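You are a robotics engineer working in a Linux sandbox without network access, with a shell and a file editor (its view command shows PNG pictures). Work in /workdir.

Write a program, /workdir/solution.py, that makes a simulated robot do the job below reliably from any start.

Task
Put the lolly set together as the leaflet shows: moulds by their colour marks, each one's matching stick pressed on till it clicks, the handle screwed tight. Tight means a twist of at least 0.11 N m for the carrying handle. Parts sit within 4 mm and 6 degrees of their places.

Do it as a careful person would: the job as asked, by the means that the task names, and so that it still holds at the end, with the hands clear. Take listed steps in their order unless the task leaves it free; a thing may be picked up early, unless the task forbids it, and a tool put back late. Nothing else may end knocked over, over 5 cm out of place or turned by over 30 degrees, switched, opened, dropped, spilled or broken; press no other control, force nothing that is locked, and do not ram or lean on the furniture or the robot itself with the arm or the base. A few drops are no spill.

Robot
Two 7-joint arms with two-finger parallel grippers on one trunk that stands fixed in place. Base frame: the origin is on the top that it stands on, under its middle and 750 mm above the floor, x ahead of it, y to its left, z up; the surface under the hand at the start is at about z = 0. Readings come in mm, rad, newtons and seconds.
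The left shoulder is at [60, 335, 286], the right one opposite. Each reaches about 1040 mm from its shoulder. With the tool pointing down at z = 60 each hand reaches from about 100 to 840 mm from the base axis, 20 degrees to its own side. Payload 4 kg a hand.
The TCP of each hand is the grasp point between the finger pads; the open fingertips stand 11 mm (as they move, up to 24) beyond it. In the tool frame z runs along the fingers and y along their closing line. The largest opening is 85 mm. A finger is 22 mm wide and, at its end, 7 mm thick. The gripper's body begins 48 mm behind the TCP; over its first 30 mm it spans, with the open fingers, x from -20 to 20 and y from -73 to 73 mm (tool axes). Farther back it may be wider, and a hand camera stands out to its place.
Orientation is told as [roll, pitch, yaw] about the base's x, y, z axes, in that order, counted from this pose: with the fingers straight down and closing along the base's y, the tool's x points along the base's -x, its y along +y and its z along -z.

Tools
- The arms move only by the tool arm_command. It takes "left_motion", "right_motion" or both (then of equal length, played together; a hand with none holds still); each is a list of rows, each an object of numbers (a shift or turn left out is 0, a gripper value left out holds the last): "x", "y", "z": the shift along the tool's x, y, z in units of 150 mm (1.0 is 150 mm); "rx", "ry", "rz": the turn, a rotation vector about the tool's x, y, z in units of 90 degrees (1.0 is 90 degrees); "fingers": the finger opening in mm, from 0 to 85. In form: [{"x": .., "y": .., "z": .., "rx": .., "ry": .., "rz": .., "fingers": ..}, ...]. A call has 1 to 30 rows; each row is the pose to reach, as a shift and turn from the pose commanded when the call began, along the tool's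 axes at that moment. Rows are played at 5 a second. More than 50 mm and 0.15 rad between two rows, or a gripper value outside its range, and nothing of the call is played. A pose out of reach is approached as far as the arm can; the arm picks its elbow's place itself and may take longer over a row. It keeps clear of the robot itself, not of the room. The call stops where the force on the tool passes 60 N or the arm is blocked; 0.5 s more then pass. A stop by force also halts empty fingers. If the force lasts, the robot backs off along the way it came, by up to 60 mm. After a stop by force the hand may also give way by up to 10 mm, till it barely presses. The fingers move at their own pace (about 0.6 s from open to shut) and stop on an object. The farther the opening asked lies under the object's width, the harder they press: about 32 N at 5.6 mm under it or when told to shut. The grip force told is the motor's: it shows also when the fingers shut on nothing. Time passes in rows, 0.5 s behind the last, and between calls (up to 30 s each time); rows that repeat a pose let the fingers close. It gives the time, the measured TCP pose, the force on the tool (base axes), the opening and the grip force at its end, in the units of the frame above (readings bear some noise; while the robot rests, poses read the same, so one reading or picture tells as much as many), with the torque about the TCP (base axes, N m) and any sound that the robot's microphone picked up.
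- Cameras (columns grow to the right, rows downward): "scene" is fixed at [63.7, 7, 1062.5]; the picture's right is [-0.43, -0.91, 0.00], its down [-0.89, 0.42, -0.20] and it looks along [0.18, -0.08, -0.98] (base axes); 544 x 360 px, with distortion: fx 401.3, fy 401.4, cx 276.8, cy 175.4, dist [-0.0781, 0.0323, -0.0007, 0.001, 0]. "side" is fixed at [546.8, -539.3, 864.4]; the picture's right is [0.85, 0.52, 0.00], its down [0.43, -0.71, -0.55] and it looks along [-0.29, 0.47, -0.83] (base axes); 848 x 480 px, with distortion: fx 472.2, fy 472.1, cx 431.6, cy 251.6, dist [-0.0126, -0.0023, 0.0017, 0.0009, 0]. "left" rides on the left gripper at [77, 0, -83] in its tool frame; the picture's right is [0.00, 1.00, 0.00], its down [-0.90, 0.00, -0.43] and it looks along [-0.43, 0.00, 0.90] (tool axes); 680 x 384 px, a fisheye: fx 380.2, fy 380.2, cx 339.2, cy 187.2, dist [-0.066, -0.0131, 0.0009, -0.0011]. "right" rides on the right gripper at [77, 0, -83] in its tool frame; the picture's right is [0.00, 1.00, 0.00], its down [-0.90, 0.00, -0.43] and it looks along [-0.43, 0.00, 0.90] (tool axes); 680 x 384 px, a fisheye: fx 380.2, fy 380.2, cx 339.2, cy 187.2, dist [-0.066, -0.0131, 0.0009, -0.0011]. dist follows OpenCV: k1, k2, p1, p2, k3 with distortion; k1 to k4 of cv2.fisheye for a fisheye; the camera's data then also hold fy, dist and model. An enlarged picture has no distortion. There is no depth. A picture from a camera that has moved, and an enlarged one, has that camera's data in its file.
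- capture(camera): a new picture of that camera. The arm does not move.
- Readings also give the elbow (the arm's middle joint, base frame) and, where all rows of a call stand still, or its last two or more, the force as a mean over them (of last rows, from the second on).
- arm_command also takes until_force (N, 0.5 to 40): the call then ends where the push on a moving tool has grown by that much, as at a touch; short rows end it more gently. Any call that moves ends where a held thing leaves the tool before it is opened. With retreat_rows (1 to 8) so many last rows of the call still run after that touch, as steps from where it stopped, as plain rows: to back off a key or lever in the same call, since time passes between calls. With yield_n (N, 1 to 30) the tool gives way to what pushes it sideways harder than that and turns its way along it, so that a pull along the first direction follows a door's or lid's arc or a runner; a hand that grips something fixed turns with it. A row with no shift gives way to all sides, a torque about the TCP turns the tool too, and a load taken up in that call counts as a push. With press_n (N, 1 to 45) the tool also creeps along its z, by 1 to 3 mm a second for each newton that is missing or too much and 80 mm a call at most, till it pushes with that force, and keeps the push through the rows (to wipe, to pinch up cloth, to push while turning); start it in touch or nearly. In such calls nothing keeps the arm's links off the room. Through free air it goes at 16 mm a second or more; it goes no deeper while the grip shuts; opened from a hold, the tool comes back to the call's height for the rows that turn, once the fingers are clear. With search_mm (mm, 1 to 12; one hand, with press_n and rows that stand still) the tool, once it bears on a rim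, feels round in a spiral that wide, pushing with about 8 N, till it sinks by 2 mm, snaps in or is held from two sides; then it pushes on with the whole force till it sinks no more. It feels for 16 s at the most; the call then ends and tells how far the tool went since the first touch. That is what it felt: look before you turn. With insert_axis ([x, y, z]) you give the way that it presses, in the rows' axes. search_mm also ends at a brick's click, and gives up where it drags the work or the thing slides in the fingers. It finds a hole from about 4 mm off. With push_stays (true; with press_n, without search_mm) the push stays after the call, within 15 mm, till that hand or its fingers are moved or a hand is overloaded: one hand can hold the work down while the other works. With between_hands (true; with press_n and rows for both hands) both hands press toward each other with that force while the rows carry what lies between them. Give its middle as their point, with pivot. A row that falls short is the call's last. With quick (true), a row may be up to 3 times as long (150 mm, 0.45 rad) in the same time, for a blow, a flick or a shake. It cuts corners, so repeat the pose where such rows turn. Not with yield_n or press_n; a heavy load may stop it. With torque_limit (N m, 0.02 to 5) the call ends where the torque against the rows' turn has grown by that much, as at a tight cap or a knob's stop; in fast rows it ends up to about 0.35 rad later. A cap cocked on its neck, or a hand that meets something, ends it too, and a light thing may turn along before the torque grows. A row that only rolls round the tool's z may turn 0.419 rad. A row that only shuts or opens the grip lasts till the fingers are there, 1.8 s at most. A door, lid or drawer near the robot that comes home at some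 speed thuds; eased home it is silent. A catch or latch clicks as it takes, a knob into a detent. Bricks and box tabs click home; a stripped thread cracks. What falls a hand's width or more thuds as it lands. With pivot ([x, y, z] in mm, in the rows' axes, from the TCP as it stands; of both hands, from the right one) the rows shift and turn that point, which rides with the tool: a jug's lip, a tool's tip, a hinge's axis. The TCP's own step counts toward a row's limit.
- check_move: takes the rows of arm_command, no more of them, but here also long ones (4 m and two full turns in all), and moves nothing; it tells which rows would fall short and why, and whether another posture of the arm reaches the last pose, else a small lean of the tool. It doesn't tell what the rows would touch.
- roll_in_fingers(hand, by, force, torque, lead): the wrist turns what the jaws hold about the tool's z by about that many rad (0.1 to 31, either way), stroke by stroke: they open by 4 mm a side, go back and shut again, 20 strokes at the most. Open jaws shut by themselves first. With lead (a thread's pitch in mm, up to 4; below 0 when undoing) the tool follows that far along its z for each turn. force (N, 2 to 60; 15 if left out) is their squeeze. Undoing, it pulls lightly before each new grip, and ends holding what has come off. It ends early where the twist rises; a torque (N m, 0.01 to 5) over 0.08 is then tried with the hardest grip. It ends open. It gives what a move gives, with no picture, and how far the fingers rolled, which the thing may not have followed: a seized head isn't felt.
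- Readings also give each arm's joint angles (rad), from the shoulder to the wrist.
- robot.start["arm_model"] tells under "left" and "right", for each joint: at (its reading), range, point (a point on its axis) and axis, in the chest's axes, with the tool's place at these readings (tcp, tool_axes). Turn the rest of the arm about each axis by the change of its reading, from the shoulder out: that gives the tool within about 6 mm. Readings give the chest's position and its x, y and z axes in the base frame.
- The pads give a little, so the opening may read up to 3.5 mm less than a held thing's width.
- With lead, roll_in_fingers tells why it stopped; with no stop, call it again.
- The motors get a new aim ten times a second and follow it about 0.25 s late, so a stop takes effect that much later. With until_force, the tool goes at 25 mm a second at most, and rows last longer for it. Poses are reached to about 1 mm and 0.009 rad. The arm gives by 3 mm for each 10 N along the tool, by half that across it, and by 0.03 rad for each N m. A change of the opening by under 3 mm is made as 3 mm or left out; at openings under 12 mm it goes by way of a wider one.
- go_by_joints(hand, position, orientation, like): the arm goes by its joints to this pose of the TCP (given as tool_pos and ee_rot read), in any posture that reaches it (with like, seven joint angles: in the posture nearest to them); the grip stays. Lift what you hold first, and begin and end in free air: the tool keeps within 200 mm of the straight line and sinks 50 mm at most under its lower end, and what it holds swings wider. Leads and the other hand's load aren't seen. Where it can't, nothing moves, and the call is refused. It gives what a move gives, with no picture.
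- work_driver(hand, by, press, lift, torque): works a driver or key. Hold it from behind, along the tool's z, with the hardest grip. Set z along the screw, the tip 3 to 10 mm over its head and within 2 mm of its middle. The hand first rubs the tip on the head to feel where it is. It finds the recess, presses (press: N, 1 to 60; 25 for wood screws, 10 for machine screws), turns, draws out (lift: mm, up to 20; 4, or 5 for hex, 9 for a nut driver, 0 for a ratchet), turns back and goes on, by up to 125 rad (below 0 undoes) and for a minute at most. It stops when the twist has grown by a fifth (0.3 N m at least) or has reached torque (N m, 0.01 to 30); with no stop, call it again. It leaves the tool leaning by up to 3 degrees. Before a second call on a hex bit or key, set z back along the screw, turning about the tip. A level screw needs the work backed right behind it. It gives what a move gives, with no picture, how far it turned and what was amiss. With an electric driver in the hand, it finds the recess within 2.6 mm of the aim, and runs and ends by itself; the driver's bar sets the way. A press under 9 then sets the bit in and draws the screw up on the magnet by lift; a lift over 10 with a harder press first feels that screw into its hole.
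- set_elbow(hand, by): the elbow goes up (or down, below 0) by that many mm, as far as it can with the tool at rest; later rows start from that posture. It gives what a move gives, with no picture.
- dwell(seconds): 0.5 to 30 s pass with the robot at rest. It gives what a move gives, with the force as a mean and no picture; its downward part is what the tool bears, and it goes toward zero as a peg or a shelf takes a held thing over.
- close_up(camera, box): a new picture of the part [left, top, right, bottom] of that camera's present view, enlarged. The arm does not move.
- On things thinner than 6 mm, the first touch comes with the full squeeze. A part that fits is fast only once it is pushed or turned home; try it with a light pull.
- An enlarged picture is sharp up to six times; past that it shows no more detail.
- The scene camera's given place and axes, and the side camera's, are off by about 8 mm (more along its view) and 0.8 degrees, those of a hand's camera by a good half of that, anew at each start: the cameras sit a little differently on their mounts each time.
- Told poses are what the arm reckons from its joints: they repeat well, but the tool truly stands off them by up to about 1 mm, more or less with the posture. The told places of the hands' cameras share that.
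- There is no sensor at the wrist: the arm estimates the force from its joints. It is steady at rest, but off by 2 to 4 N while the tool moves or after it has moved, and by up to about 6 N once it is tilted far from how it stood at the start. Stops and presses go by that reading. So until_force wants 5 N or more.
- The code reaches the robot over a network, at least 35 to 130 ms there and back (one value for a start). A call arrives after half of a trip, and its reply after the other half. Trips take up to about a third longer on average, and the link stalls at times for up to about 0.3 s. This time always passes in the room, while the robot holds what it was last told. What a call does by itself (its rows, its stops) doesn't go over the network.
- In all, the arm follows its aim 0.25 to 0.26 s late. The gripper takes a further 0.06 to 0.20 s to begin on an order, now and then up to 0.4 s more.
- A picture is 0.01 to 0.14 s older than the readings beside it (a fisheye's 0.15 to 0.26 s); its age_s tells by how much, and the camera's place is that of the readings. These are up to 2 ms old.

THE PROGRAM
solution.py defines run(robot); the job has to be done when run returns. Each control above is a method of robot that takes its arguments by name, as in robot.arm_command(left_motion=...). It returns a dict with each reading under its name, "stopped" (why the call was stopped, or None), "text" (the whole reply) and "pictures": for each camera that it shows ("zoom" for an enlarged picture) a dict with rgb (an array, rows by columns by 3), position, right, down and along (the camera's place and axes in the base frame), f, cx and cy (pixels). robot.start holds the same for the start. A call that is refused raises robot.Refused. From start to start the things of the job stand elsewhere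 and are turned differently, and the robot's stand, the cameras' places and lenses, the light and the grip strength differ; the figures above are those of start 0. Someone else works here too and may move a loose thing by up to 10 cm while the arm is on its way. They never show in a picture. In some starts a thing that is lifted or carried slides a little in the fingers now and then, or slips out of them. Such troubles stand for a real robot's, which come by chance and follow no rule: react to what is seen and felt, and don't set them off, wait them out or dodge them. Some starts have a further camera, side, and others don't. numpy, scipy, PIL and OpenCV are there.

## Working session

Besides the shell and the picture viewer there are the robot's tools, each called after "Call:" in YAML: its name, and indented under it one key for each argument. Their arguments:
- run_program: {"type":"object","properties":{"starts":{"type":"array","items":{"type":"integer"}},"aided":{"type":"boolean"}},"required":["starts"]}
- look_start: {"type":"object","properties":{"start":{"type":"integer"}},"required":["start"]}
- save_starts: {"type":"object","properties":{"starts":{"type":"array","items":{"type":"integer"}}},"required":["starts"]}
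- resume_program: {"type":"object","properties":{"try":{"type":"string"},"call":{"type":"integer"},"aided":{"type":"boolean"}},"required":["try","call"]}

Start 0 reads:
time: 0.0
left_tool_pos: [433.6, 153.6, 278.2]
left_ee_rot: [-0.002, -0.002, 0.0]
left_contact_force: [0.0, 0.0, 0.0]
left_ft_torque: [0.0, 0.0, 0.0]
left_finger_gap: 85.0
left_grip_force: 0.2
left_joint angles: [-0.033, 0.346, -0.648, 1.609, 0.216, 1.257, 2.491]
left_elbow: [199.0, 341.0, 683.1]
right_tool_pos: [384.9, -251.7, 365.2]
right_ee_rot: [0.0, -0.002, 0.0]
right_contact_force: [0.0, 0.0, 0.0]
right_ft_torque: [0.0, 0.0, 0.0]
right_finger_gap: 85.0
right_grip_force: 0.0
right_joint angles: [2.147, -0.482, 1.351, 1.648, 0.469, 1.602, 2.335]
right_elbow: [172.1, -483.1, 662.1]
chest position: [-0.1, -0.1, 285.9]
chest axes: [[1.0, 0.0, 0.0], [0.0, 1.0, 0.0], [0.0, 0.0, 1.0]]
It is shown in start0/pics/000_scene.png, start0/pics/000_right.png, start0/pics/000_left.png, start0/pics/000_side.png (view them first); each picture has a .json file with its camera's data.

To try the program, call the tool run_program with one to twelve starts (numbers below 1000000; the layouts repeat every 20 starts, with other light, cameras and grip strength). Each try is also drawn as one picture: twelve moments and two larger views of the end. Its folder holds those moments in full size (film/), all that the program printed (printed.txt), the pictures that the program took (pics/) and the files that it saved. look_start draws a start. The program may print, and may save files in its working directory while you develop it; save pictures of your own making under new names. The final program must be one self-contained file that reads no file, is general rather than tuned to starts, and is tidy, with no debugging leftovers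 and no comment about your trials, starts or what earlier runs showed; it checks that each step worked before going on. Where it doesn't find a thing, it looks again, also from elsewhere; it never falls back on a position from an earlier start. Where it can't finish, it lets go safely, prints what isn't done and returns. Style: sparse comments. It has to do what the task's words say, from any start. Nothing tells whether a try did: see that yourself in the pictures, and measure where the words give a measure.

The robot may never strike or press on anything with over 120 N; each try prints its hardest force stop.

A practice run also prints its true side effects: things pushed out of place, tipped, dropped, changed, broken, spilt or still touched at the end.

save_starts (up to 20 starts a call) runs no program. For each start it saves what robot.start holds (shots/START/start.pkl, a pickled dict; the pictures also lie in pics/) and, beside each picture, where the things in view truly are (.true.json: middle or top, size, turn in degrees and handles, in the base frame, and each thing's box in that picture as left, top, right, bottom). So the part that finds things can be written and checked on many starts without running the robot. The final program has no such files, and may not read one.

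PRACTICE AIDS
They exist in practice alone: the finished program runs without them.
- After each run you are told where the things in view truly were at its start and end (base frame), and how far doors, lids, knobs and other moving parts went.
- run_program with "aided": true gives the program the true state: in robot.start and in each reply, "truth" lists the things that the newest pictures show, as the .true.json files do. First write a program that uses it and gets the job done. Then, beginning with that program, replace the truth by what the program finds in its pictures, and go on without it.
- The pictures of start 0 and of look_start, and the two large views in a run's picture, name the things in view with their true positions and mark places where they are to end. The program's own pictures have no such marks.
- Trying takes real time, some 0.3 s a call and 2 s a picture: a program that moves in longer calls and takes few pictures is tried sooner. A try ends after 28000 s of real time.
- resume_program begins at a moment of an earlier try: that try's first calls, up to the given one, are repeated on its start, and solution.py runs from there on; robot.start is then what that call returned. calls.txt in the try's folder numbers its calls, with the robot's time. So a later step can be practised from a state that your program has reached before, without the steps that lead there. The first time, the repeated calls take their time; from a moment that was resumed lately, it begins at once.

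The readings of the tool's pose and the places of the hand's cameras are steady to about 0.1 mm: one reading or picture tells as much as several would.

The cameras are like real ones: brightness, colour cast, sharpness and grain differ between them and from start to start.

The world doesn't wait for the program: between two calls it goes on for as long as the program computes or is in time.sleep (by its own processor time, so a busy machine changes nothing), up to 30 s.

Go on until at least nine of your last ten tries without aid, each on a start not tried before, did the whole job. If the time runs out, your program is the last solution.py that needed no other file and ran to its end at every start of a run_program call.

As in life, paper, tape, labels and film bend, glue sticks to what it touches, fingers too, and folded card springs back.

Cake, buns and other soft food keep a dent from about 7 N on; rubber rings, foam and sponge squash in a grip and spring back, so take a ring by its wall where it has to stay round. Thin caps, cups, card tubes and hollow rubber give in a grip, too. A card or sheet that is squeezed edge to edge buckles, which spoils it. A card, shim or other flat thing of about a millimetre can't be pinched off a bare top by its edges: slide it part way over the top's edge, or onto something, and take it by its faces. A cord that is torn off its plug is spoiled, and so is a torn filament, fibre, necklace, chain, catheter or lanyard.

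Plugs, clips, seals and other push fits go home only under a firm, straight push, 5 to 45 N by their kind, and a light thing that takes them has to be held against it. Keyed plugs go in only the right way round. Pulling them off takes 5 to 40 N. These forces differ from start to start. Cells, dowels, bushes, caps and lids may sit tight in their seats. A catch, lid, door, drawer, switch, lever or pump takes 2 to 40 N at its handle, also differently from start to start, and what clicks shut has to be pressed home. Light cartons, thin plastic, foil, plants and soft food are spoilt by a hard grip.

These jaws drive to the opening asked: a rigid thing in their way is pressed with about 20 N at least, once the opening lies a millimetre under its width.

```bash
cd /workdir; ls -laR . | head -60; cat start0/pics/*.json; nproc; free -g; python3 -c "import cv2, numpy, scipy, sys; print(cv2.__version__, numpy.__version__, scipy.__version__, sys.version)"
```

```text
.:
total 16
drwxr-xr-x  4 agent agent 4096 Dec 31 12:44 .
drwxr-xr-x 22 root  root  4096 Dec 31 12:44 ..
drwxr-xr-x  2 agent agent 4096 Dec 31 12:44 pics
drwxr-xr-x  3 agent agent 4096 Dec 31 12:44 start0

./pics:
total 8
drwxr-xr-x 2 agent agent 4096 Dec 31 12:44 .
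drwxr-xr-x 4 agent agent 4096 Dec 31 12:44 ..

./start0:
total 12
drwxr-xr-x 3 agent agent 4096 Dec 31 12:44 .
drwxr-xr-x 4 agent agent 4096 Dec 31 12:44 ..
drwxr-xr-x 2 agent agent 4096 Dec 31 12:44 pics

./start0/pics:
total 1684
drwxr-xr-x 2 agent agent   4096 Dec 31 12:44 .
drwxr-xr-x 3 agent agent   4096 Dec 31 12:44 ..
-rw-r--r-- 1 agent agent    271 Jan  1  1970 000_left.json
-rw-r--r-- 1 agent agent 424089 Jan  1  1970 000_left.png
-rw-r--r-- 1 agent agent    268 Jan  1  1970 000_right.json
-rw-r--r-- 1 agent agent 352525 Jan  1  1970 000_right.png
-rw-r--r-- 1 agent agent    271 Jan  1  1970 000_scene.json
-rw-r--r-- 1 agent agent 327365 Jan  1  1970 000_scene.png
-rw-r--r-- 1 agent agent    274 Jan  1  1970 000_side.json
-rw-r--r-- 1 agent agent 586163 Jan  1  1970 000_side.png
{"position": [357.1, 154.0, 360.9], "right": [-0.0001, 1.0, -0.0017], "down": [0.9018, 0.0008, 0.4322], "along": [0.4322, -0.0016, -0.9018], "f": 380.2, "cx": 339.2, "cy": 187.2, "fy": 380.2, "dist": [-0.066, -0.0131, 0.0009, -0.0011], "model": "fisheye", "age_s": 0.243}{"position": [308.6, -251.9, 448.6], "right": [0.0004, 1.0, 0.0009], "down": [0.902, -0.0007, 0.4315], "along": [0.4316, 0.0007, -0.902], "f": 380.2, "cx": 339.2, "cy": 187.2, "fy": 380.2, "dist": [-0.066, -0.0131, 0.0009, -0.0011], "model": "fisheye", "age_s": 0.211}{"position": [63.7, 7.0, 1062.5], "right": [-0.4251, -0.9051, 0.0], "down": [-0.8875, 0.4168, -0.1966], "along": [0.178, -0.0836, -0.9805], "f": 401.3, "cx": 276.8, "cy": 175.4, "fy": 401.4, "dist": [-0.0781, 0.0323, -0.0007, 0.001, 0], "model": "radial", "age_s": 0.046}{"position": [546.8, -539.3, 864.4], "right": [0.8546, 0.5194, 0.0], "down": [0.4332, -0.7128, -0.5515], "along": [-0.2864, 0.4713, -0.8342], "f": 472.2, "cx": 431.6, "cy": 251.6, "fy": 472.1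, "dist": [-0.0126, -0.0023, 0.0017, 0.0009, 0], "model": "radial", "age_s": 0.019}2
               total        used        free      shared  buff/cache   available
Mem:               3           0           3           0           0           3
Swap:              0           0           0
4.12.0 2.3.5 1.16.1 3.13.15 (main, Aug  5 2026, 12:25:43) [GCC 15.3.0]
```

View /workdir/start0/pics/000_scene.png

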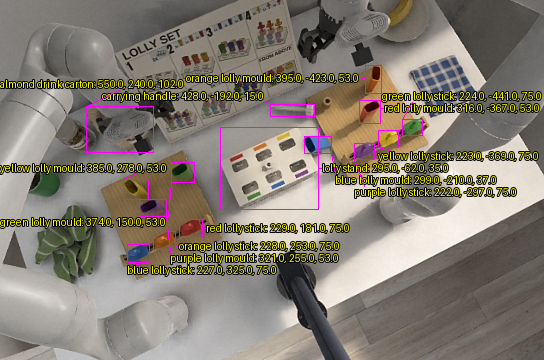

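View /workdir/start0/pics/000_right.png

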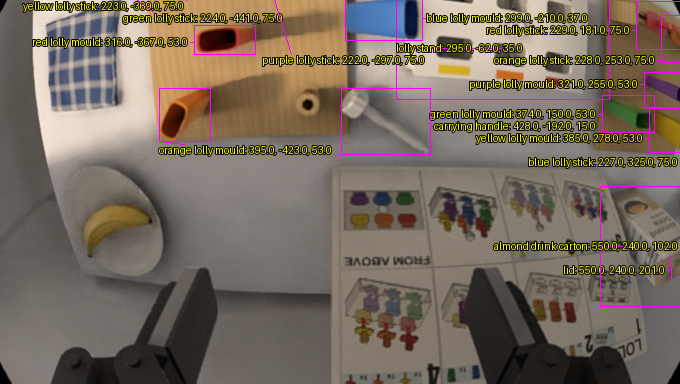

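View /workdir/start0/pics/000_left.png

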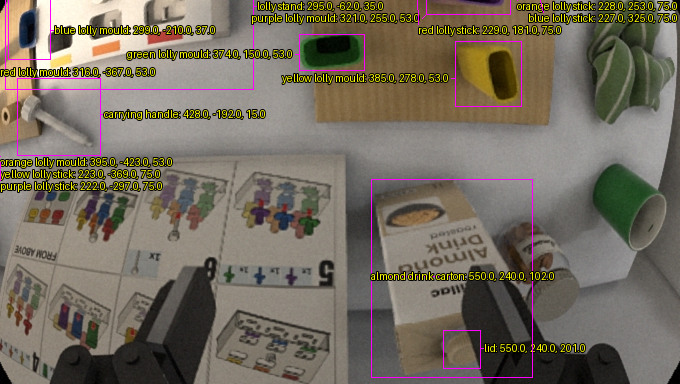

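View /workdir/start0/pics/000_side.png

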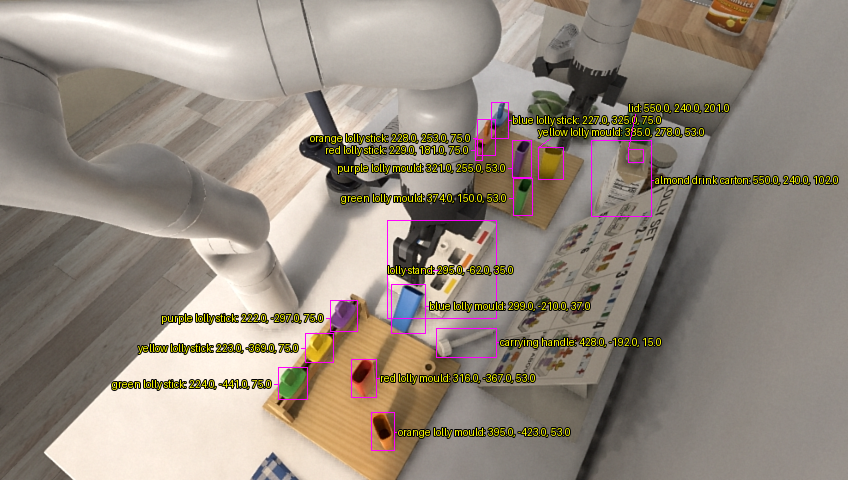

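Call:
save_starts:
  starts: [0,1,2,3,4,5,6,7,8,9,10,11,12,13,14,15,16,17,18,19]

```text
shots/0: start.pkl, pics/000_scene.true.json, pics/000_right.true.json, pics/000_left.true.json, pics/000_side.true.json
shots/1: start.pkl, pics/000_scene.true.json, pics/000_right.true.json, pics/000_left.true.json, pics/000_side.true.json
shots/2: start.pkl, pics/000_scene.true.json, pics/000_right.true.json, pics/000_left.true.json, pics/000_side.true.json
shots/3: start.pkl, pics/000_scene.true.json, pics/000_right.true.json, pics/000_left.true.json, pics/000_side.true.json
shots/4: start.pkl, pics/000_scene.true.json, pics/000_right.true.json, pics/000_left.true.json, pics/000_side.true.json
shots/5: start.pkl, pics/000_scene.true.json, pics/000_right.true.json, pics/000_left.true.json, pics/000_side.true.json
shots/6: start.pkl, pics/000_scene.true.json, pics/000_right.true.json, pics/000_left.true.json, pics/000_side.true.json
shots/7: start.pkl, pics/000_scene.true.json, pics/000_right.true.json, pics/000_left.true.json, pics/000_side.true.json
shots/8: start.pkl, pics/000_scene.true.json, pics/000_right.true.json, pics/000_left.true.json, pics/000_side.true.json
shots/9: start.pkl, pics/000_scene.true.json, pics/000_right.true.json, pics/000_left.true.json, pics/000_side.true.json
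shots/10: start.pkl, pics/000_scene.true.json, pics/000_right.true.json, pics/000_left.true.json, pics/000_side.true.json
shots/11: start.pkl, pics/000_scene.true.json, pics/000_right.true.json, pics/000_left.true.json, pics/000_side.true.json
shots/12: start.pkl, pics/000_scene.true.json, pics/000_right.true.json, pics/000_left.true.json, pics/000_side.true.json
shots/13: start.pkl, pics/000_scene.true.json, pics/000_right.true.json, pics/000_left.true.json, pics/000_side.true.json
shots/14: start.pkl, pics/000_scene.true.json, pics/000_right.true.json, pics/000_left.true.json, pics/000_side.true.json
shots/15: start.pkl, pics/000_scene.true.json, pics/000_right.true.json, pics/000_left.true.json, pics/000_side.true.json
shots/16: start.pkl, pics/000_scene.true.json, pics/000_right.true.json, pics/000_left.true.json, pics/000_side.true.json
shots/17: start.pkl, pics/000_scene.true.json, pics/000_right.true.json, pics/000_left.true.json, pics/000_side.true.json
shots/18: start.pkl, pics/000_scene.true.json, pics/000_right.true.json, pics/000_left.true.json, pics/000_side.true.json
shots/19: start.pkl, pics/000_scene.true.json, pics/000_right.true.json, pics/000_left.true.json, pics/000_side.true.json
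```

```bash
cd /workdir; ls shots/0/pics shots/1/pics; cat shots/0/pics/000_scene.true.json; echo; cat shots/0/pics/000_side.true.json | head -c 1500; python3 -c "
import pickle
d=pickle.load(open('shots/0/start.pkl','rb'))
for k,v in d.items():
    if k=='pictures':
        for c,p in v.items(): print(c,{a:(b if a!='rgb' else b.shape) for a,b in p.items()})
    else: print(k,':',v)
"
```

```text
shots/0/pics:
000_left.json
000_left.png
000_left.true.json
000_right.json
000_right.png
000_right.true.json
000_scene.json
000_scene.png
000_scene.true.json
000_side.json
000_side.png
000_side.true.json

shots/1/pics:
000_left.json
000_left.png
000_left.true.json
000_right.json
000_right.png
000_right.true.json
000_scene.json
000_scene.png
000_scene.true.json
000_side.json
000_side.png
000_side.true.json
{"time_s": 0.0, "things": [{"name": "lolly stand", "centre": [295.0, -62.0, 35.0], "size": [226.0, 130.0, 69.0], "yaw": -90.0, "tilt": 0, "foot_top_z": [0.0, 69.0], "box": [220, 127, 318, 209]}, {"name": "red lolly mould", "centre": [316.0, -367.0, 53.0], "size": [44.0, 24.0, 85.0], "yaw": -89.0, "tilt": 0, "foot_top_z": [10.0, 95.0], "box": [359, 100, 380, 123]}, {"name": "orange lolly mould", "centre": [395.0, -423.0, 53.0], "size": [44.0, 24.0, 85.0], "yaw": -33.0, "tilt": 0, "foot_top_z": [10.0, 95.0], "box": [365, 65, 381, 93]}, {"name": "yellow lolly mould", "centre": [385.0, 278.0, 53.0], "size": [44.0, 24.0, 85.0], "yaw": -163.0, "tilt": 0, "foot_top_z": [10.0, 95.0], "box": [123, 179, 148, 199]}, {"name": "green lolly mould", "centre": [374.0, 150.0, 53.0], "size": [44.0, 24.0, 85.0], "yaw": 96.0, "tilt": 0, "foot_top_z": [10.0, 95.0], "box": [171, 162, 194, 182]}, {"name": "blue lolly mould", "centre": [299.0, -210.0, 37.0], "size": [44.0, 24.0, 85.0], "yaw": 1.0, "tilt":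 43, "foot_top_z": [-2.0, 77.0], "box": [304, 136, 331, 153]}, {"name": "purple lolly mould", "centre": [321.0, 255.0, 53.0], "size": [44.0, 24.0, 85.0], "yaw": -89.0, "tilt": 0, "foot_top_z": [10.0, 95.0], "box": [139, 199, 166, 216]}, {"name": "red lolly stick", "centre": [229.0, 181.0, 75.0], "size": [52.0, 31.0, 106.0], "yaw": -89.0, "tilt": 0, "foot_top_z": [22.0, 128.0], "box": [179, 219, 202, 237]}, {"name": "orange lolly stick", "centre": [228.0, 253.0, 75.0], "size": [52.0, 31.0, 106.0], "yaw": -89.0, "tilt": 0, "foot_top_z": [22.0, 128.0], "box": [153, 231, 175, 249]}, {"name": "yellow lolly stick", "centre": [223.0, -369.0, 75.0], "size": [52.0, 31.0, 106.0], "yaw": -89.0, "tilt": 0, "foot_top_z": [22.0, 128.0], "box": [378, 130, 398, 147]}, {"name": "green lolly stick", "centre": [224.0, -441.0, 75.0], "size": [52.0, 31.0, 106.0], "yaw": -89.0, "tilt": 0, "foot_top_z": [22.0, 128.0], "box": [402, 119, 422, 135]}, {"name": "blue lolly stick", "centre": [227.0, 325.0, 75.0], "size": [52.0, 31.0, 106.0], "yaw": -89.0, "tilt": 0, "foot_top_z": [22.0, 128.0], "box": [127, 244, 149, 262]}, {"name": "purple lolly stick", "centre": [222.0, -297.0, 75.0], "size": [52.0, 31.0, 106.0], "yaw": -89.0, "tilt": 0, "foot_top_z": [22.0, 128.0], "box": [354, 143, 374, 159]}, {"name": "carrying handle", "centre": [428.0, -192.0, 15.0], "size": [31.0, 31.0, 125.0], "yaw": 91.0, "tilt": 80, "foot_top_z": [-13.0, 43.0], "box": [270, 104, 314, 116]}, {"name": "lid", "centre": [550.0, 240.0, 201.0], "size": [27.0, 27.0, 11.0], "yaw": -78.0, "tilt": 0, "foot_top_z": [196.0, 207.0]}, {"name": "almond drink carton", "centre": [550.0, 240.0, 102.0], "size": [90.0, 61.0, 203.0], "yaw": -78.0, "tilt": 0, "foot_top_z": [0.0, 203.0], "box": [86, 106, 153, 152]}]}
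{"time_s": 0.0, "things": [{"name": "lolly stand", "centre": [295.0, -62.0, 35.0], "size": [226.0, 130.0, 69.0], "yaw": -90.0, "tilt": 0, "foot_top_z": [0.0, 69.0], "box": [387, 220, 496, 318]}, {"name": "red lolly mould", "centre": [316.0, -367.0, 53.0], "size": [44.0, 24.0, 85.0], "yaw": -89.0, "tilt": 0, "foot_top_z": [10.0, 95.0], "box": [351, 359, 376, 397]}, {"name": "orange lolly mould", "centre": [395.0, -423.0, 53.0], "size": [44.0, 24.0, 85.0], "yaw": -33.0, "tilt": 0, "foot_top_z": [10.0, 95.0], "box": [371, 412, 394, 450]}, {"name": "yellow lolly mould", "centre": [385.0, 278.0, 53.0], "size": [44.0, 24.0, 85.0], "yaw": -163.0, "tilt": 0, "foot_top_z": [10.0, 95.0], "box": [538, 147, 563, 179]}, {"name": "green lolly mould", "centre": [374.0, 150.0, 53.0], "size": [44.0, 24.0, 85.0], "yaw": 96.0, "tilt": 0, "foot_top_z": [10.0, 95.0], "box": [513, 178, 532, 215]}, {"name": "blue lolly mould", "centre": [299.0, -210.0, 37.0], "size": [44.0, 24.0, 85.0], "yaw": 1.0, "tilt": 43, "foot_top_z": [-2.0, 77.0], "box": [391, 284, 425, 333]}, {"name": "purple lolly mould", "centre": [321.0, 255.0, 53.0], "size": [44.0, 24.0, 85.0], "yaw": -89.0, "tilt": 0, "foot_top_z": [10.0, 95.0], "box": [512, 140, 531, 177]}, {"name": "red lolly stick", "centre": [229.0, 181.0, 75.0], "size": [52.0, 31.0, 106.0], "yaw": -89.0, "tilt": 0, "foot_top_z": [22.0, 128.0], "box": [475, 139, 482, 160]}, {"name": "orange lolly stick", "centre": [228.0, 253.0, 75.0], "size": [52.0, 31.0, 106.0], stopped : None
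text : time: 0.0
left_tool_pos: [433.6, 153.6, 278.2]
left_ee_rot: [-0.002, -0.002, 0.0]
left_contact_force: [0.0, 0.0, 0.0]
left_ft_torque: [0.0, 0.0, 0.0]
left_finger_gap: 85.0
left_grip_force: 0.2
left_joint angles: [-0.033, 0.346, -0.648, 1.609, 0.216, 1.257, 2.491]
left_elbow: [199.0, 341.0, 683.1]
right_tool_pos: [384.9, -251.7, 365.2]
right_ee_rot: [0.0, -0.002, 0.0]
right_contact_force: [0.0, 0.0, 0.0]
right_ft_torque: [0.0, 0.0, 0.0]
right_finger_gap: 85.0
right_grip_force: 0.0
right_joint angles: [2.147, -0.482, 1.351, 1.648, 0.469, 1.602, 2.335]
right_elbow: [172.1, -483.1, 662.1]
chest position: [-0.1, -0.1, 285.9]
chest axes: [[1.0, 0.0, 0.0], [0.0, 1.0, 0.0], [0.0, 0.0, 1.0]]
time : 0.0
left_tool_pos : [433.6, 153.6, 278.2]
left_ee_rot : [-0.002, -0.002, 0.0]
left_contact_force : [0.0, 0.0, 0.0]
left_ft_torque : [0.0, 0.0, 0.0]
left_finger_gap : 85.0
left_grip_force : 0.2
left_joint angles : [-0.033, 0.346, -0.648, 1.609, 0.216, 1.257, 2.491]
left_elbow : [199.0, 341.0, 683.1]
right_tool_pos : [384.9, -251.7, 365.2]
right_ee_rot : [0.0, -0.002, 0.0]
right_contact_force : [0.0, 0.0, 0.0]
right_ft_torque : [0.0, 0.0, 0.0]
right_finger_gap : 85.0
right_grip_force : 0.0
right_joint angles : [2.147, -0.482, 1.351, 1.648, 0.469, 1.602, 2.335]
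right_elbow : [172.1, -483.1, 662.1]
chest position : [-0.1, -0.1, 285.9]
chest axes : [[1.0, 0.0, 0.0], [0.0, 1.0, 0.0], [0.0, 0.0, 1.0]]
scene {'position': array([  63.7,    7. , 1062.5]), 'right': array([-0.4251, -0.9051,  0.    ]), 'down': array([-0.8875,  0.4168, -0.1966]), 'along': array([ 0.178 , -0.0836, -0.9805]), 'f': 401.3, 'cx': 276.8, 'cy': 175.4, 'fy': 401.4, 'dist': array([-0.0781,  0.0323, -0.0007,  0.001 ,  0.    ]), 'model': 'radial', 'age_s': 0.046, 'rgb': (360, 544, 3)}
right {'position': array([ 308.6, -251.9,  448.6]), 'right': array([4.e-04, 1.e+00, 9.e-04]), 'down': array([ 9.020e-01, -7.000e-04,  4.315e-01]), 'along': array([ 4.316e-01,  7.000e-04, -9.020e-01]), 'f': 380.2, 'cx': 339.2, 'cy': 187.2, 'fy': 380.2, 'dist': array([-0.066 , -0.0131,  0.0009, -0.0011]), 'model': 'fisheye', 'age_s': 0.211, 'rgb': (384, 680, 3)}
left {'position': array([357.1, 154. , 360.9]), 'right': array([-1.0e-04,  1.0e+00, -1.7e-03]), 'down': array([9.018e-01, 8.000e-04, 4.322e-01]), 'along': array([ 0.4322, -0.0016, -0.9018]), 'f': 380.2, 'cx': 339.2, 'cy': 187.2, 'fy': 380.2, 'dist': array([-0.066 , -0.0131,  0.0009, -0.0011]), 'model': 'fisheye', 'age_s': 0.243, 'rgb': (384, 680, 3)}
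side {'position': array([ 546.8, -539.3,  864.4]), 'right': array([0.8546, 0.5194, 0.    ]), 'down': array([ 0.4332, -0.7128, -0.5515]), 'along': array([-0.2864,  0.4713, -0.8342]), 'f': 472.2, 'cx': 431.6, 'cy': 251.6, 'fy': 472.1, 'dist': array([-0.0126, -0.0023,  0.0017,  0.0009,  0.    ]), 'model': 'radial', 'age_s': 0.019, 'rgb': (480, 848, 3)}
arm_model : {'left': {'at': [-0.03368, 0.34575, -0.64682, 1.60954, 0.21555, 1.25611, 2.49041], 'range': [[-3.05433, 3.05433], [-2.19911, 2.19911], [-3.05433, 3.05433], [0.03491, 2.53073], [-3.05433, 3.05433], [-2.04204, 2.04204], [-3.05433, 3.05433]], 'point': [[60.0, 330.0, -128.3], [59.8, 335.4, 0.0], [130.9, 344.1, 198.0], [198.7, 341.3, 397.2], [353.0, 215.9, 334.5], [433.1, 154.6, 302.1], [433.3, 154.1, 134.6]], 'axis': [[0.0, 0.0, -1.0], [-0.0337, 0.9994, 0.0], [0.3388, 0.0114, 0.9408], [0.5398, 0.8166, -0.2043], [0.7569, -0.5771, -0.3068], [0.6061, 0.7954, -0.0007], [0.0018, -0.0023, -1.0]], 'slides': [False, False, False, False, False, False, False], 'tcp': [433.6, 153.7, -7.4], 'tool_axes': [[-1.0, 0.0, -0.0018], [0.0, 1.0, -0.0023], [0.0018, -0.0023, -1.0]]}, 'right': {'at': [2.14675, -0.48084, 1.35071, 1.64742, 0.46897, 1.60239, 2.33473], 'range': [[-3.05433, 3.05433], [-2.19911, 2.19911], [-3.05433, 3.05433], [0.03491, 2.53073], [-3.05433, 3.05433], [-2.04204, 2.04204], [-3.05433, 3.05433]], 'point': [[60.0, -330.0, -128.3], [64.5, -327.1, 0.0], [122.9, -405.2, 186.6], [171.7, -483.0, 376.0], [311.7, -328.7, 385.7], [384.8, -252.2, 389.2], [384.9, -252.0, 221.7]], 'axis': [[0.0, 0.0, 1.0], [-0.8387, -0.5446, 0.0], [-0.2519, 0.388, -0.8866], [-0.6543, 0.6068, 0.4514], [-0.6917, -0.7214, -0.0328], [-0.7218, 0.6921, -0.0003], [-0.0011, -0.0007, 1.0]], 'slides': [False, False, False, False, False, False, False], 'tcp':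 [385.0, -251.8, 79.7], 'tool_axes': [[-1.0, 0.0005, -0.0011], [0.0005, 1.0, 0.0007], [0.0011, 0.0007, -1.0]]}}
```

```bash
cd /workdir; cat > truths.py <<'E'
import json,glob,pickle,sys
def truth(s):
    T={}
    for f in glob.glob(f'shots/{s}/pics/*.true.json'):
        for t in json.load(open(f))['things']:
            T[t['name']]=t
    return T
if __name__=='__main__':
  for s in range(20):
    T=truth(s); d=pickle.load(open(f'shots/{s}/start.pkl','rb'))
    print('==',s,d['left_tool_pos'],d['right_tool_pos'],d['chest position'],{c:(p['position'].tolist(),p['rgb'].shape[:2],p['f']) for c,p in d['pictures'].items()})
    for n,t in sorted(T.items()):
        print('   ',n,t['centre'],t['size'],t['yaw'],t['tilt'],{k:v for k,v in t.items() if k not in('name','centre','size','yaw','tilt','foot_top_z','box')} or '')
E
python3 truths.py | head -150
```

```text
== 0 [433.6, 153.6, 278.2] [384.9, -251.7, 365.2] [-0.1, -0.1, 285.9] {'scene': ([63.7, 7.0, 1062.5], (360, 544), 401.3), 'right': ([308.6, -251.9, 448.6], (384, 680), 380.2), 'left': ([357.1, 154.0, 360.9], (384, 680), 380.2), 'side': ([546.8, -539.3, 864.4], (480, 848), 472.2)}
    almond drink carton [550.0, 240.0, 102.0] [90.0, 61.0, 203.0] -78.0 0 
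    blue lolly mould [299.0, -210.0, 37.0] [44.0, 24.0, 85.0] 1.0 43 
    blue lolly stick [227.0, 325.0, 75.0] [52.0, 31.0, 106.0] -89.0 0 
    carrying handle [428.0, -192.0, 15.0] [31.0, 31.0, 125.0] 91.0 80 
    green lolly mould [374.0, 150.0, 53.0] [44.0, 24.0, 85.0] 96.0 0 
    green lolly stick [224.0, -441.0, 75.0] [52.0, 31.0, 106.0] -89.0 0 
    lid [550.0, 240.0, 201.0] [27.0, 27.0, 11.0] -78.0 0 
    lolly stand [295.0, -62.0, 35.0] [226.0, 130.0, 69.0] -90.0 0 
    orange lolly mould [395.0, -423.0, 53.0] [44.0, 24.0, 85.0] -33.0 0 
    orange lolly stick [228.0, 253.0, 75.0] [52.0, 31.0, 106.0] -89.0 0 
    purple lolly mould [321.0, 255.0, 53.0] [44.0, 24.0, 85.0] -89.0 0 
    purple lolly stick [222.0, -297.0, 75.0] [52.0, 31.0, 106.0] -89.0 0 
    red lolly mould [316.0, -367.0, 53.0] [44.0, 24.0, 85.0] -89.0 0 
    red lolly stick [229.0, 181.0, 75.0] [52.0, 31.0, 106.0] -89.0 0 
    yellow lolly mould [385.0, 278.0, 53.0] [44.0, 24.0, 85.0] -163.0 0 
    yellow lolly stick [223.0, -369.0, 75.0] [52.0, 31.0, 106.0] -89.0 0 
== 1 [446.8, 110.0, 283.4] [422.4, -181.8, 316.4] [0.2, -0.0, 285.8] {'scene': ([-87.6, 56.0, 1149.0], (360, 544), 443.9), 'right': ([344.9, -181.6, 399.3], (384, 680), 380.2), 'left': ([369.9, 110.5, 366.1], (384, 680), 380.2), 'side': ([246.9, 783.1, 686.0], (480, 848), 529.1)}
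    almond drink carton [500.0, 240.0, 102.0] [90.0, 61.0, 203.0] -78.0 0 
    blue lolly mould [293.0, -207.0, 38.0] [44.0, 24.0, 85.0] 177.0 41 
    blue lolly stick [178.0, 346.0, 75.0] [52.0, 31.0, 106.0] -87.0 0 
    carrying handle [411.0, -292.0, 16.0] [31.0, 31.0, 125.0] -60.0 90 
    green lolly mould [309.0, 111.0, 43.0] [44.0, 24.0, 85.0] -104.0 0 
    green lolly stick [170.0, -437.0, 75.0] [52.0, 31.0, 106.0] -90.0 0 
    lid [500.0, 240.0, 201.0] [27.0, 27.0, 11.0] -78.0 0 
    lolly stand [243.0, -56.0, 35.0] [226.0, 130.0, 69.0] -96.0 0 
    orange lolly mould [345.0, -560.0, 12.0] [44.0, 24.0, 85.0] 171.0 88 
    orange lolly stick [182.0, 274.0, 75.0] [52.0, 31.0, 106.0] -87.0 0 
    purple lolly mould [275.0, 279.0, 53.0] [44.0, 24.0, 85.0] -87.0 0 
    purple lolly stick [170.0, -293.0, 75.0] [52.0, 31.0, 106.0] -90.0 0 
    red lolly mould [263.0, -365.0, 53.0] [44.0, 24.0, 85.0] -90.0 0 
    red lolly stick [186.0, 202.0, 75.0] [52.0, 31.0, 106.0] -87.0 0 
    yellow lolly mould [292.0, 391.0, 53.0] [44.0, 24.0, 85.0] -132.0 0 
    yellow lolly stick [170.0, -365.0, 75.0] [52.0, 31.0, 106.0] -90.0 0 
== 2 [420.3, 344.7, 363.8] [375.2, -21.7, 354.2] [-0.0, -0.3, 285.6] {'scene': ([26.8, 200.1, 1047.2], (360, 544), 392.0), 'right': ([298.4, -22.3, 437.5], (384, 680), 380.2), 'left': ([342.8, 344.4, 446.3], (384, 680), 380.2), 'side': ([-294.6, 785.0, 1070.1], (480, 848), 663.9)}
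    almond drink carton [550.0, 390.0, 102.0] [90.0, 61.0, 203.0] -78.0 0 
    blue lolly mould [283.0, -57.0, 43.0] [44.0, 24.0, 85.0] -53.0 0 
    blue lolly stick [228.0, 477.0, 75.0] [52.0, 31.0, 106.0] -95.0 0 
    carrying handle [418.0, -190.0, 16.0] [31.0, 31.0, 125.0] 3.0 90 
    green lolly mould [283.0, 312.0, 53.0] [44.0, 24.0, 85.0] -136.0 0 
    green lolly stick [212.0, -295.0, 75.0] [52.0, 31.0, 106.0] -90.0 0 
    lid [550.0, 390.0, 201.0] [27.0, 27.0, 11.0] -78.0 0 
    lolly stand [298.0, 107.0, 35.0] [226.0, 130.0, 69.0] -91.0 0 
    orange lolly mould [365.0, -282.0, 53.0] [44.0, 24.0, 85.0] 146.0 0 
    orange lolly stick [222.0, 406.0, 75.0] [52.0, 31.0, 106.0] -95.0 0 
    purple lolly mould [314.0, 397.0, 53.0] [44.0, 24.0, 85.0] -95.0 0 
    purple lolly stick [212.0, -151.0, 75.0] [52.0, 31.0, 106.0] -90.0 0 
    red lolly mould [305.0, -223.0, 53.0] [44.0, 24.0, 85.0] -90.0 0 
    red lolly stick [215.0, 334.0, 75.0] [52.0, 31.0, 106.0] -95.0 0 
    yellow lolly mould [399.0, 416.0, 53.0] [44.0, 24.0, 85.0] -115.0 0 
    yellow lolly stick [212.0, -223.0, 75.0] [52.0, 31.0, 106.0] -90.0 0 
== 3 [389.9, 243.5, 343.3] [438.1, -140.3, 296.4] [-0.1, -0.0, 285.8] {'scene': ([18.0, 150.8, 1039.4], (360, 544), 363.4), 'right': ([361.1, -140.8, 379.9], (384, 680), 380.2), 'left': ([313.1, 243.0, 425.7], (384, 680), 380.2), 'side': ([-944.1, 1359.9, 1340.5], (480, 848), 663.9)}
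    blue lolly mould [400.0, -203.0, 53.0] [44.0, 24.0, 85.0] -78.0 0 
    blue lolly stick [220.0, 390.0, 75.0] [52.0, 31.0, 106.0] -81.0 0 
    carrying handle [459.0, -253.0, 16.0] [31.0, 31.0, 125.0] 32.0 79 
    green lolly mould [337.0, 210.0, 53.0] [44.0, 24.0, 85.0] 75.0 0 
    green lolly stick [221.0, -392.0, 75.0] [52.0, 31.0, 106.0] -89.0 0 
    lid [550.0, 290.0, 201.0] [27.0, 27.0, 11.0] -78.0 0 
    lolly leaflet [580.0, 0.0, 133.0] [420.0, 193.0, 265.0] -90.0 0 
    lolly stand [288.0, 19.0, 35.0] [226.0, 130.0, 69.0] -90.0 0 
    orange lolly mould [383.0, -358.0, 53.0] [44.0, 24.0, 85.0] -46.0 0 
    orange lolly stick [231.0, 319.0, 75.0] [52.0, 31.0, 106.0] -81.0 0 
    purple lolly mould [323.0, 333.0, 53.0] [44.0, 24.0, 85.0] -81.0 0 
    purple lolly stick [219.0, -248.0, 75.0] [52.0, 31.0, 106.0] -89.0 0 
    red lolly mould [313.0, -319.0, 53.0] [44.0, 24.0, 85.0] -89.0 0 
    red lolly stick [241.0, 248.0, 75.0] [52.0, 31.0, 106.0] -81.0 0 
    yellow lolly mould [368.0, 410.0, 53.0] [44.0, 24.0, 85.0] 21.0 0 
    yellow lolly stick [220.0, -320.0, 75.0] [52.0, 31.0, 106.0] -89.0 0 
== 4 [436.4, 146.5, 337.4] [457.8, -293.0, 306.6] [-0.0, -0.1, 285.8] {'scene': ([-100.5, -190.4, 1043.3], (360, 544), 337.5), 'right': ([381.9, -292.8, 389.0], (384, 680), 380.2), 'left': ([360.0, 146.2, 420.0], (384, 680), 380.2), 'side': ([166.3, 768.4, 660.3], (480, 848), 523.3)}
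    almond drink carton [550.0, 240.0, 102.0] [90.0, 61.0, 203.0] -78.0 0 
    blue lolly mould [343.0, -314.0, 53.0] [44.0, 24.0, 85.0] 122.0 0 
    blue lolly stick [231.0, 326.0, 75.0] [52.0, 31.0, 106.0] -92.0 0 
    carrying handle [415.0, -157.0, 11.0] [31.0, 31.0, 125.0] 61.0 84 
    green lolly mould [332.0, 151.0, 53.0] [44.0, 24.0, 85.0] 45.0 0 
    green lolly stick [218.0, -453.0, 75.0] [52.0, 31.0, 106.0] -87.0 0 
    lid [550.0, 240.0, 201.0] [27.0, 27.0, 11.0] -78.0 0 
    lolly stand [287.0, -58.0, 35.0] [226.0, 130.0, 69.0] -89.0 0 
    orange lolly mould [331.0, -443.0, 53.0] [44.0, 24.0, 85.0] -96.0 0 
    orange lolly stick [229.0, 254.0, 75.0] [52.0, 31.0, 106.0] -92.0 0 
    purple lolly mould [322.0, 250.0, 53.0] [44.0, 24.0, 85.0] -92.0 0 
    purple lolly stick [210.0, -309.0, 75.0] [52.0, 31.0, 106.0] -87.0 0 
    red lolly mould [307.0, -376.0, 53.0] [44.0, 24.0, 85.0] -87.0 0 
    red lolly stick [226.0, 182.0, 75.0] [52.0, 31.0, 106.0] -92.0 0 
    yellow lolly mould [380.0, 410.0, 43.0] [44.0, 24.0, 85.0] -11.0 0 
    yellow lolly stick [214.0, -381.0, 75.0] [52.0, 31.0, 106.0] -87.0 0 
== 5 [469.3, 274.6, 289.7] [444.3, -119.2, 337.6] [-0.0, 0.1, 286.0] {'scene': ([-87.8, -115.6, 1051.8], (360, 544), 348.0), 'right': ([366.8, -118.5, 420.6], (384, 680), 380.2), 'left': ([392.2, 275.1, 372.2], (384, 680), 380.2), 'side': ([511.8, -713.2, 704.7], (480, 848), 476.9)}
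    almond drink carton [550.0, 290.0, 102.0] [90.0, 61.0, 203.0] -78.0 0 
    blue lolly mould [392.0, -299.0, 53.0] [44.0, 24.0, 85.0] 41.0 0 
    blue lolly stick [220.0, 387.0, 75.0] [52.0, 31.0, 106.0] -90.0 0 
    carrying handle [425.0, -141.0, 15.0] [31.0, 31.0, 125.0] 93.0 79 
    green lolly mould [335.0, 160.0, 43.0] [44.0, 24.0, 85.0] -36.0 0 
    green lolly stick [225.0, -401.0, 75.0] [52.0, 31.0, 106.0] -87.0 0 
    lid [550.0, 290.0, 201.0] [27.0, 27.0, 11.0] -78.0 0 
    lolly stand [299.0, -9.0, 35.0] [226.0, 130.0, 69.0] -97.0 0 
    orange lolly mould [345.0, -427.0, 53.0] [44.0, 24.0, 85.0] 74.0 0 
    orange lolly stick [220.0, 315.0, 75.0] [52.0, 31.0, 106.0] -90.0 0 
    purple lolly mould [313.0, 315.0, 53.0] [44.0, 24.0, 85.0] -90.0 0 
    purple lolly stick [218.0, -257.0, 75.0] [52.0, 31.0, 106.0] -87.0 0 
    red lolly mould [315.0, -324.0, 53.0] [44.0, 24.0, 85.0] -87.0 0 
    red lolly stick [220.0, 243.0, 75.0] [52.0, 31.0, 106.0] -90.0 0 
    yellow lolly mould [294.0, 425.0, 53.0] [44.0, 24.0, 85.0] -94.0 0 
    yellow lolly stick [222.0, -329.0, 75.0] [52.0, 31.0, 106.0] -87.0 0 
== 6 [459.4, 17.9, 366.6] [541.9, -473.3, 265.2] [-0.1, -0.1, 285.8] {'scene': ([-99.9, -6.9, 1089.6], (360, 544), 433.1), 'right': ([465.0, -472.7, 348.0], (384, 680), 380.2), 'left': ([383.4, 18.6, 448.2], (384, 680), 380.2), 'side': ([-342.4, -764.5, 1198.9], (480, 848), 663.9)}
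    banana [570.0, -660.0, 25.0] [175.0, 62.0, 38.0] -65.0 0 
    blue lolly mould [340.0, -364.0, 53.0] [44.0, 24.0, 85.0] 102.0 0 
    blue lolly stick [233.0, 297.0, 75.0] [52.0, 31.0, 106.0] -91.0 0 
    carrying handle [538.0, -402.0, 11.0] [31.0, 31.0, 125.0] -65.0 84 
    green lolly mould [273.0, 72.0, 43.0] [44.0, 24.0, 85.0] -62.0 0 
    green lolly stick [222.0, -499.0, 75.0] [52.0, 31.0, 106.0] -90.0 0 
    lid [550.0, 190.0, 201.0] [27.0, 27.0, 11.0] -78.0 0 
    lolly stand [286.0, -116.0, 35.0] [226.0, 130.0, 69.0] -76.0 0 
    orange lolly mould [284.0, -613.0, 14.0] [44.0, 24.0, 85.0] 173.0 89 
    orange lolly stick [232.0, 225.0, 75.0] [52.0, 31.0, 106.0] -91.0 0 
    purple lolly mould [325.0, 223.0, 53.0] [44.0, 24.0, 85.0] -91.0 0 
    purple lolly stick [223.0, -355.0, 75.0] [52.0, 31.0, 106.0] -90.0 0 
    red lolly mould [316.0, -428.0, 53.0] [44.0, 24.0, 85.0] -90.0 0 
    red lolly stick [230.0, 153.0, 75.0] [52.0, 31.0, 106.0] -91.0 0 
    yellow lolly mould [319.0, 340.0, 53.0] [44.0, 24.0, 85.0] -136.0 0 
    yellow lolly stick [223.0, -427.0, 75.0] [52.0, 31.0, 106.0] -90.0 0 
== 7 [480.5, 253.7, 281.7] [364.7, -96.1, 340.4] [-0.0, -0.1, 285.8] {'scene': ([-126.4, 33.6, 1006.8], (360, 544), 429.2), 'right': ([288.4, -95.4, 423.6], (384, 680), 380.2), 'left': ([403.9, 254.2, 364.3], (384, 680), 380.2), 'side': ([284.9, -716.8, 711.4], (480, 848), 576.5)}
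    almond drink carton [550.0, 290.0, 102.0] [90.0, 61.0, 203.0] -78.0 0 
    blue lolly mould [287.0, -154.0, 43.0] [44.0, 24.0, 85.0] 90.0 0 
    blue lolly stick [206.0, 376.0, 75.0] [52.0, 31.0, 106.0] -84.0 0 
    carrying handle [400.0, -199.0, 16.0] [31.0, 31.0, 125.0] 144.0 79 
    green lolly mould [282.0, 144.0, 43.0] [44.0, 24.0, 85.0] -3.0 0 
    green lolly stick [222.0, -398.0, 75.0] [52.0, 31.0, 106.0] -91.0 0 
    lid [550.0, 290.0, 201.0] [27.0, 27.0, 11.0] -78.0 0 
    lolly stand [295.0, 0.0, 35.0] [226.0, 130.0, 69.0] -90.0 0 
    orange lolly mould [377.0, -347.0, 53.0] [44.0, 24.0, 85.0] 75.0 0 
    orange lolly stick [214.0, 304.0, 75.0] [52.0, 31.0, 106.0] -84.0 0 
    purple lolly mould [306.0, 314.0, 53.0] [44.0, 24.0, 85.0] -84.0 0 
    purple lolly stick [224.0, -254.0, 75.0] [52.0, 31.0, 106.0] -91.0 0 
    red lolly mould [316.0, -327.0, 53.0] [44.0, 24.0, 85.0] -91.0 0 
    red lolly stick [221.0, 232.0, 75.0] [52.0, 31.0, 106.0] -84.0 0 
    yellow lolly mould [340.0, 400.0, 53.0] [44.0, 24.0, 85.0] -128.0 0 
    yellow lolly stick [223.0, -326.0, 75.0] [52.0, 31.0, 106.0] -91.0 0 
== 8 [540.4, 55.9, 288.3] [481.0, -445.2, 289.2] [0.2, 0.1, 285.7] {'scene': ([-4.1, 124.7, 1166.6], (360, 544), 270.2), 'right': ([404.3, -444.5, 372.2], (384, 680), 380.2), 'left': ([463.8, 56.5, 370.7], (384, 680), 380.2), 'side': ([308.8, -1023.2, 687.1], (480, 848), 445.7)}
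    almond drink carton [550.0, 190.0, 102.0] [90.0, 61.0, 203.0] -78.0 0 
    blue lolly mould [332.0, -270.0, 43.0] [44.0, 24.0, 85.0] 142.0 0 
    blue lolly stick [215.0, 283.0, 75.0] [52.0, 31.0, 106.0] -90.0 0 
    carrying handle [431.0, -361.0, 21.0] [31.0, 31.0, 125.0] -92.0 84 
    green lolly mould [363.0, 174.0, 53.0] [44.0, 24.0, 85.0] 57.0 0 
    green lolly stick [213.0, -483.0, 75.0] [52.0, 31.0, 106.0] -93.0 0 
    lid [550.0, 190.0, 201.0] [27.0, 27.0, 11.0] -78.0 0 
    lolly stand [297.0, -105.0, 35.0] [226.0, 130.0, 69.0] -62.0 0 
    orange lolly mould [392.0, -618.0, 13.0] [44.0, 24.0, 85.0] -175.0 88 
    orange lolly stick [215.0, 211.0, 75.0] [52.0, 31.0, 106.0] -90.0 0 
    purple lolly mould [308.0, 211.0, 53.0] [44.0, 24.0, 85.0] -90.0 0 
    purple lolly stick [220.0, -339.0, 75.0] [52.0, 31.0, 106.0] -93.0 0 
    red lolly mould [309.0, -415.0, 53.0] [44.0, 24.0, 85.0] -93.0 0 Traceback (most recent call last):
  File "/workdir/truths.py", line 13, in <module>
    print('   ',n,t['centre'],t['size'],t['yaw'],t['tilt'],{k:v for k,v in t.items() if k not in('name','centre','size','yaw','tilt','foot_top_z','box')} or '')
    ~~~~~^^^^^^^^^^^^^^^^^^^^^^^^^^^^^^^^^^^^^^^^^^^^^^^^^^^^^^^^^^^^^^^^^^^^^^^^^^^^^^^^^^^^^^^^^^^^^^^^^^^^^^^^^^^^^^^^^^^^^^^^^^^^^^^^^^^^^^^^^^^^^^^^^^^^^^^
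BrokenPipeError: [Errno 32] Broken pipe
```

```bash
cd /workdir; python3 - <<'E'
from truths import *
for s in range(20):
    T=truth(s)
    def f(n):
        if n not in T: return '  ---  '
        t=T[n]; c=t['centre']; return '(%d,%d,%d y%d t%d)'%(c[0],c[1],c[2],t['yaw'],t['tilt'])
    print(s,'S',f('lolly stand'),'H',f('carrying handle'),*[c[0].upper()+f(c+' lolly mould') for c in 'orange yellow green blue red purple'.split()], [ (n,T[n]['centre']) for n in T if 'lolly' not in n and 'handle' not in n and n!='lid' or 'leaf' in n])
E
python3 - <<'E'
from PIL import Image
import os
for k in range(2):
    W=Image.new('RGB',(544*3,360*3))
    for i in range(9):
        s=k*9+i+1
        W.paste(Image.open(f'/workdir/shots/{s}/pics/000_scene.png'),(544*(i%3),360*(i//3)))
    W.save(f'/workdir/pics/scenes{k}.png')
E
```

```text
0 S (295,-62,35 y-90 t0) H (428,-192,15 y91 t80) O(395,-423,53 y-33 t0) Y(385,278,53 y-163 t0) G(374,150,53 y96 t0) B(299,-210,37 y1 t43) R(316,-367,53 y-89 t0) P(321,255,53 y-89 t0) [('almond drink carton', [550.0, 240.0, 102.0])]
1 S (243,-56,35 y-96 t0) H (411,-292,16 y-60 t90) O(345,-560,12 y171 t88) Y(292,391,53 y-132 t0) G(309,111,43 y-104 t0) B(293,-207,38 y177 t41) R(263,-365,53 y-90 t0) P(275,279,53 y-87 t0) [('almond drink carton', [500.0, 240.0, 102.0])]
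2 S (298,107,35 y-91 t0) H (418,-190,16 y3 t90) O(365,-282,53 y146 t0) Y(399,416,53 y-115 t0) G(283,312,53 y-136 t0) B(283,-57,43 y-53 t0) R(305,-223,53 y-90 t0) P(314,397,53 y-95 t0) [('almond drink carton', [550.0, 390.0, 102.0])]
3 S (288,19,35 y-90 t0) H (459,-253,16 y32 t79) O(383,-358,53 y-46 t0) Y(368,410,53 y21 t0) G(337,210,53 y75 t0) B(400,-203,53 y-78 t0) R(313,-319,53 y-89 t0) P(323,333,53 y-81 t0) [('lolly leaflet', [580.0, 0.0, 133.0])]
4 S (287,-58,35 y-89 t0) H (415,-157,11 y61 t84) O(331,-443,53 y-96 t0) Y(380,410,43 y-11 t0) G(332,151,53 y45 t0) B(343,-314,53 y122 t0) R(307,-376,53 y-87 t0) P(322,250,53 y-92 t0) [('almond drink carton', [550.0, 240.0, 102.0])]
5 S (299,-9,35 y-97 t0) H (425,-141,15 y93 t79) O(345,-427,53 y74 t0) Y(294,425,53 y-94 t0) G(335,160,43 y-36 t0) B(392,-299,53 y41 t0) R(315,-324,53 y-87 t0) P(313,315,53 y-90 t0) [('almond drink carton', [550.0, 290.0, 102.0])]
6 S (286,-116,35 y-76 t0) H (538,-402,11 y-65 t84) O(284,-613,14 y173 t89) Y(319,340,53 y-136 t0) G(273,72,43 y-62 t0) B(340,-364,53 y102 t0) R(316,-428,53 y-90 t0) P(325,223,53 y-91 t0) [('banana', [570.0, -660.0, 25.0])]
7 S (295,0,35 y-90 t0) H (400,-199,16 y144 t79) O(377,-347,53 y75 t0) Y(340,400,53 y-128 t0) G(282,144,43 y-3 t0) B(287,-154,43 y90 t0) R(316,-327,53 y-91 t0) P(306,314,53 y-84 t0) [('almond drink carton', [550.0, 290.0, 102.0])]
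8 S (297,-105,35 y-62 t0) H (431,-361,21 y-92 t84) O(392,-618,13 y-175 t88) Y(242,389,11 y0 t88) G(363,174,53 y57 t0) B(332,-270,43 y142 t0) R(309,-415,53 y-93 t0) P(308,211,53 y-90 t0) [('almond drink carton', [550.0, 190.0, 102.0])]
9 S (280,-12,35 y-76 t0) H (414,-262,21 y108 t84) O(357,-425,53 y-104 t0) Y(276,427,53 y-44 t0) G(369,168,43 y-80 t0) B(282,-228,53 y97 t0) R(308,-333,53 y-93 t0) P(308,314,53 y-87 t0) [('almond drink carton', [550.0, 290.0, 102.0])]
10 S (299,-90,35 y-99 t0) H (416,-375,20 y38 t83) O(364,-565,43 y19 t0) Y(362,341,53 y80 t0) G(288,125,53 y140 t0) B(316,-356,53 y-170 t0) R(313,-415,53 y-90 t0) P(313,235,53 y-93 t0) [('almond drink carton', [550.0, 190.0, 102.0])]
11 S (274,-71,35 y-100 t0) H (433,-219,16 y52 t90) O(342,-481,53 y0 t0) Y(398,453,18 y-165 t79) G(368,249,53 y-154 t0) B(339,-186,20 y76 t87) R(313,-365,53 y-90 t0) P(317,271,53 y-87 t0) [('almond drink carton', [550.0, 240.0, 102.0])]
12 S (287,5,35 y-74 t0) H (457,-163,11 y-5 t84) O(353,-371,53 y178 t0) Y(430,350,53 y-174 t0) G(303,188,53 y-126 t0) B(346,-168,43 y140 t0) R(309,-320,53 y-87 t0) P(322,309,53 y-91 t0) [('almond drink carton', [550.0, 290.0, 102.0])]
13 S (285,-19,35 y-89 t0) H (421,-111,11 y129 t84) O(345,-417,53 y109 t0) Y(282,352,53 y92 t0) G(266,138,11 y3 t88) B(337,-226,53 y-174 t0) R(307,-330,53 y-84 t0) P(320,305,53 y-93 t0) [('almond drink carton', [550.0, 290.0, 102.0])]
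14 S (313,5,35 y-92 t0) H (360,-216,21 y-177 t84) O(281,-397,53 y-26 t0) Y(420,399,53 y-110 t0) G(311,173,43 y-130 t0) B(270,-159,43 y-122 t0) R(313,-315,53 y-90 t0) P(321,323,53 y-88 t0) [('almond drink carton', [550.0, 290.0, 102.0])]
15 S (299,1,35 y-103 t0) H (460,-242,17 y32 t80) O(407,-503,11 y5 t88) Y(396,375,53 y-134 t0) G(315,150,11 y-112 t88) B(403,-192,53 y-1 t0) R(313,-315,53 y-90 t0) P(317,311,53 y-101 t0) [('almond drink carton', [550.0, 290.0, 102.0])]
16 S (281,-64,35 y-81 t0) H (434,-239,16 y69 t90) O(350,-512,43 y164 t0) Y(396,331,53 y-22 t0) G(365,169,53 y60 t0) B(298,-284,53 y7 t0) R(313,-365,53 y-90 t0) P(319,253,53 y-92 t0) [('drying board', [305.0, -365.0, 38.0])]
17 S (275,78,35 y-83 t0) H (477,-195,16 y-27 t79) O(366,-320,53 y-166 t0) Y(426,498,53 y105 t0) G(402,314,53 y119 t0) B(337,-107,53 y-169 t0) R(308,-221,53 y-92 t0) P(315,401,53 y-102 t0) [('almond drink carton', [550.0, 390.0, 102.0])]
18 S (280,-31,35 y-95 t0) H (460,-310,16 y22 t79) O(389,-469,53 y-154 t0) Y(330,424,21 y179 t80) G(338,148,53 y-112 t0) B(328,-231,43 y-74 t0) R(315,-374,53 y-93 t0) P(314,247,53 y-93 t0) [('almond drink carton', [550.0, 240.0, 102.0])]
19 S (285,-21,35 y-85 t0) H (397,-103,11 y113 t84) O(314,-410,53 y-89 t0) Y(406,398,53 y-172 t0) G(340,193,43 y-159 t0) B(303,-193,43 y179 t0) R(313,-332,53 y-89 t0) P(316,332,53 y-81 t0) [('almond drink carton', [550.0, 290.0, 102.0])]
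```

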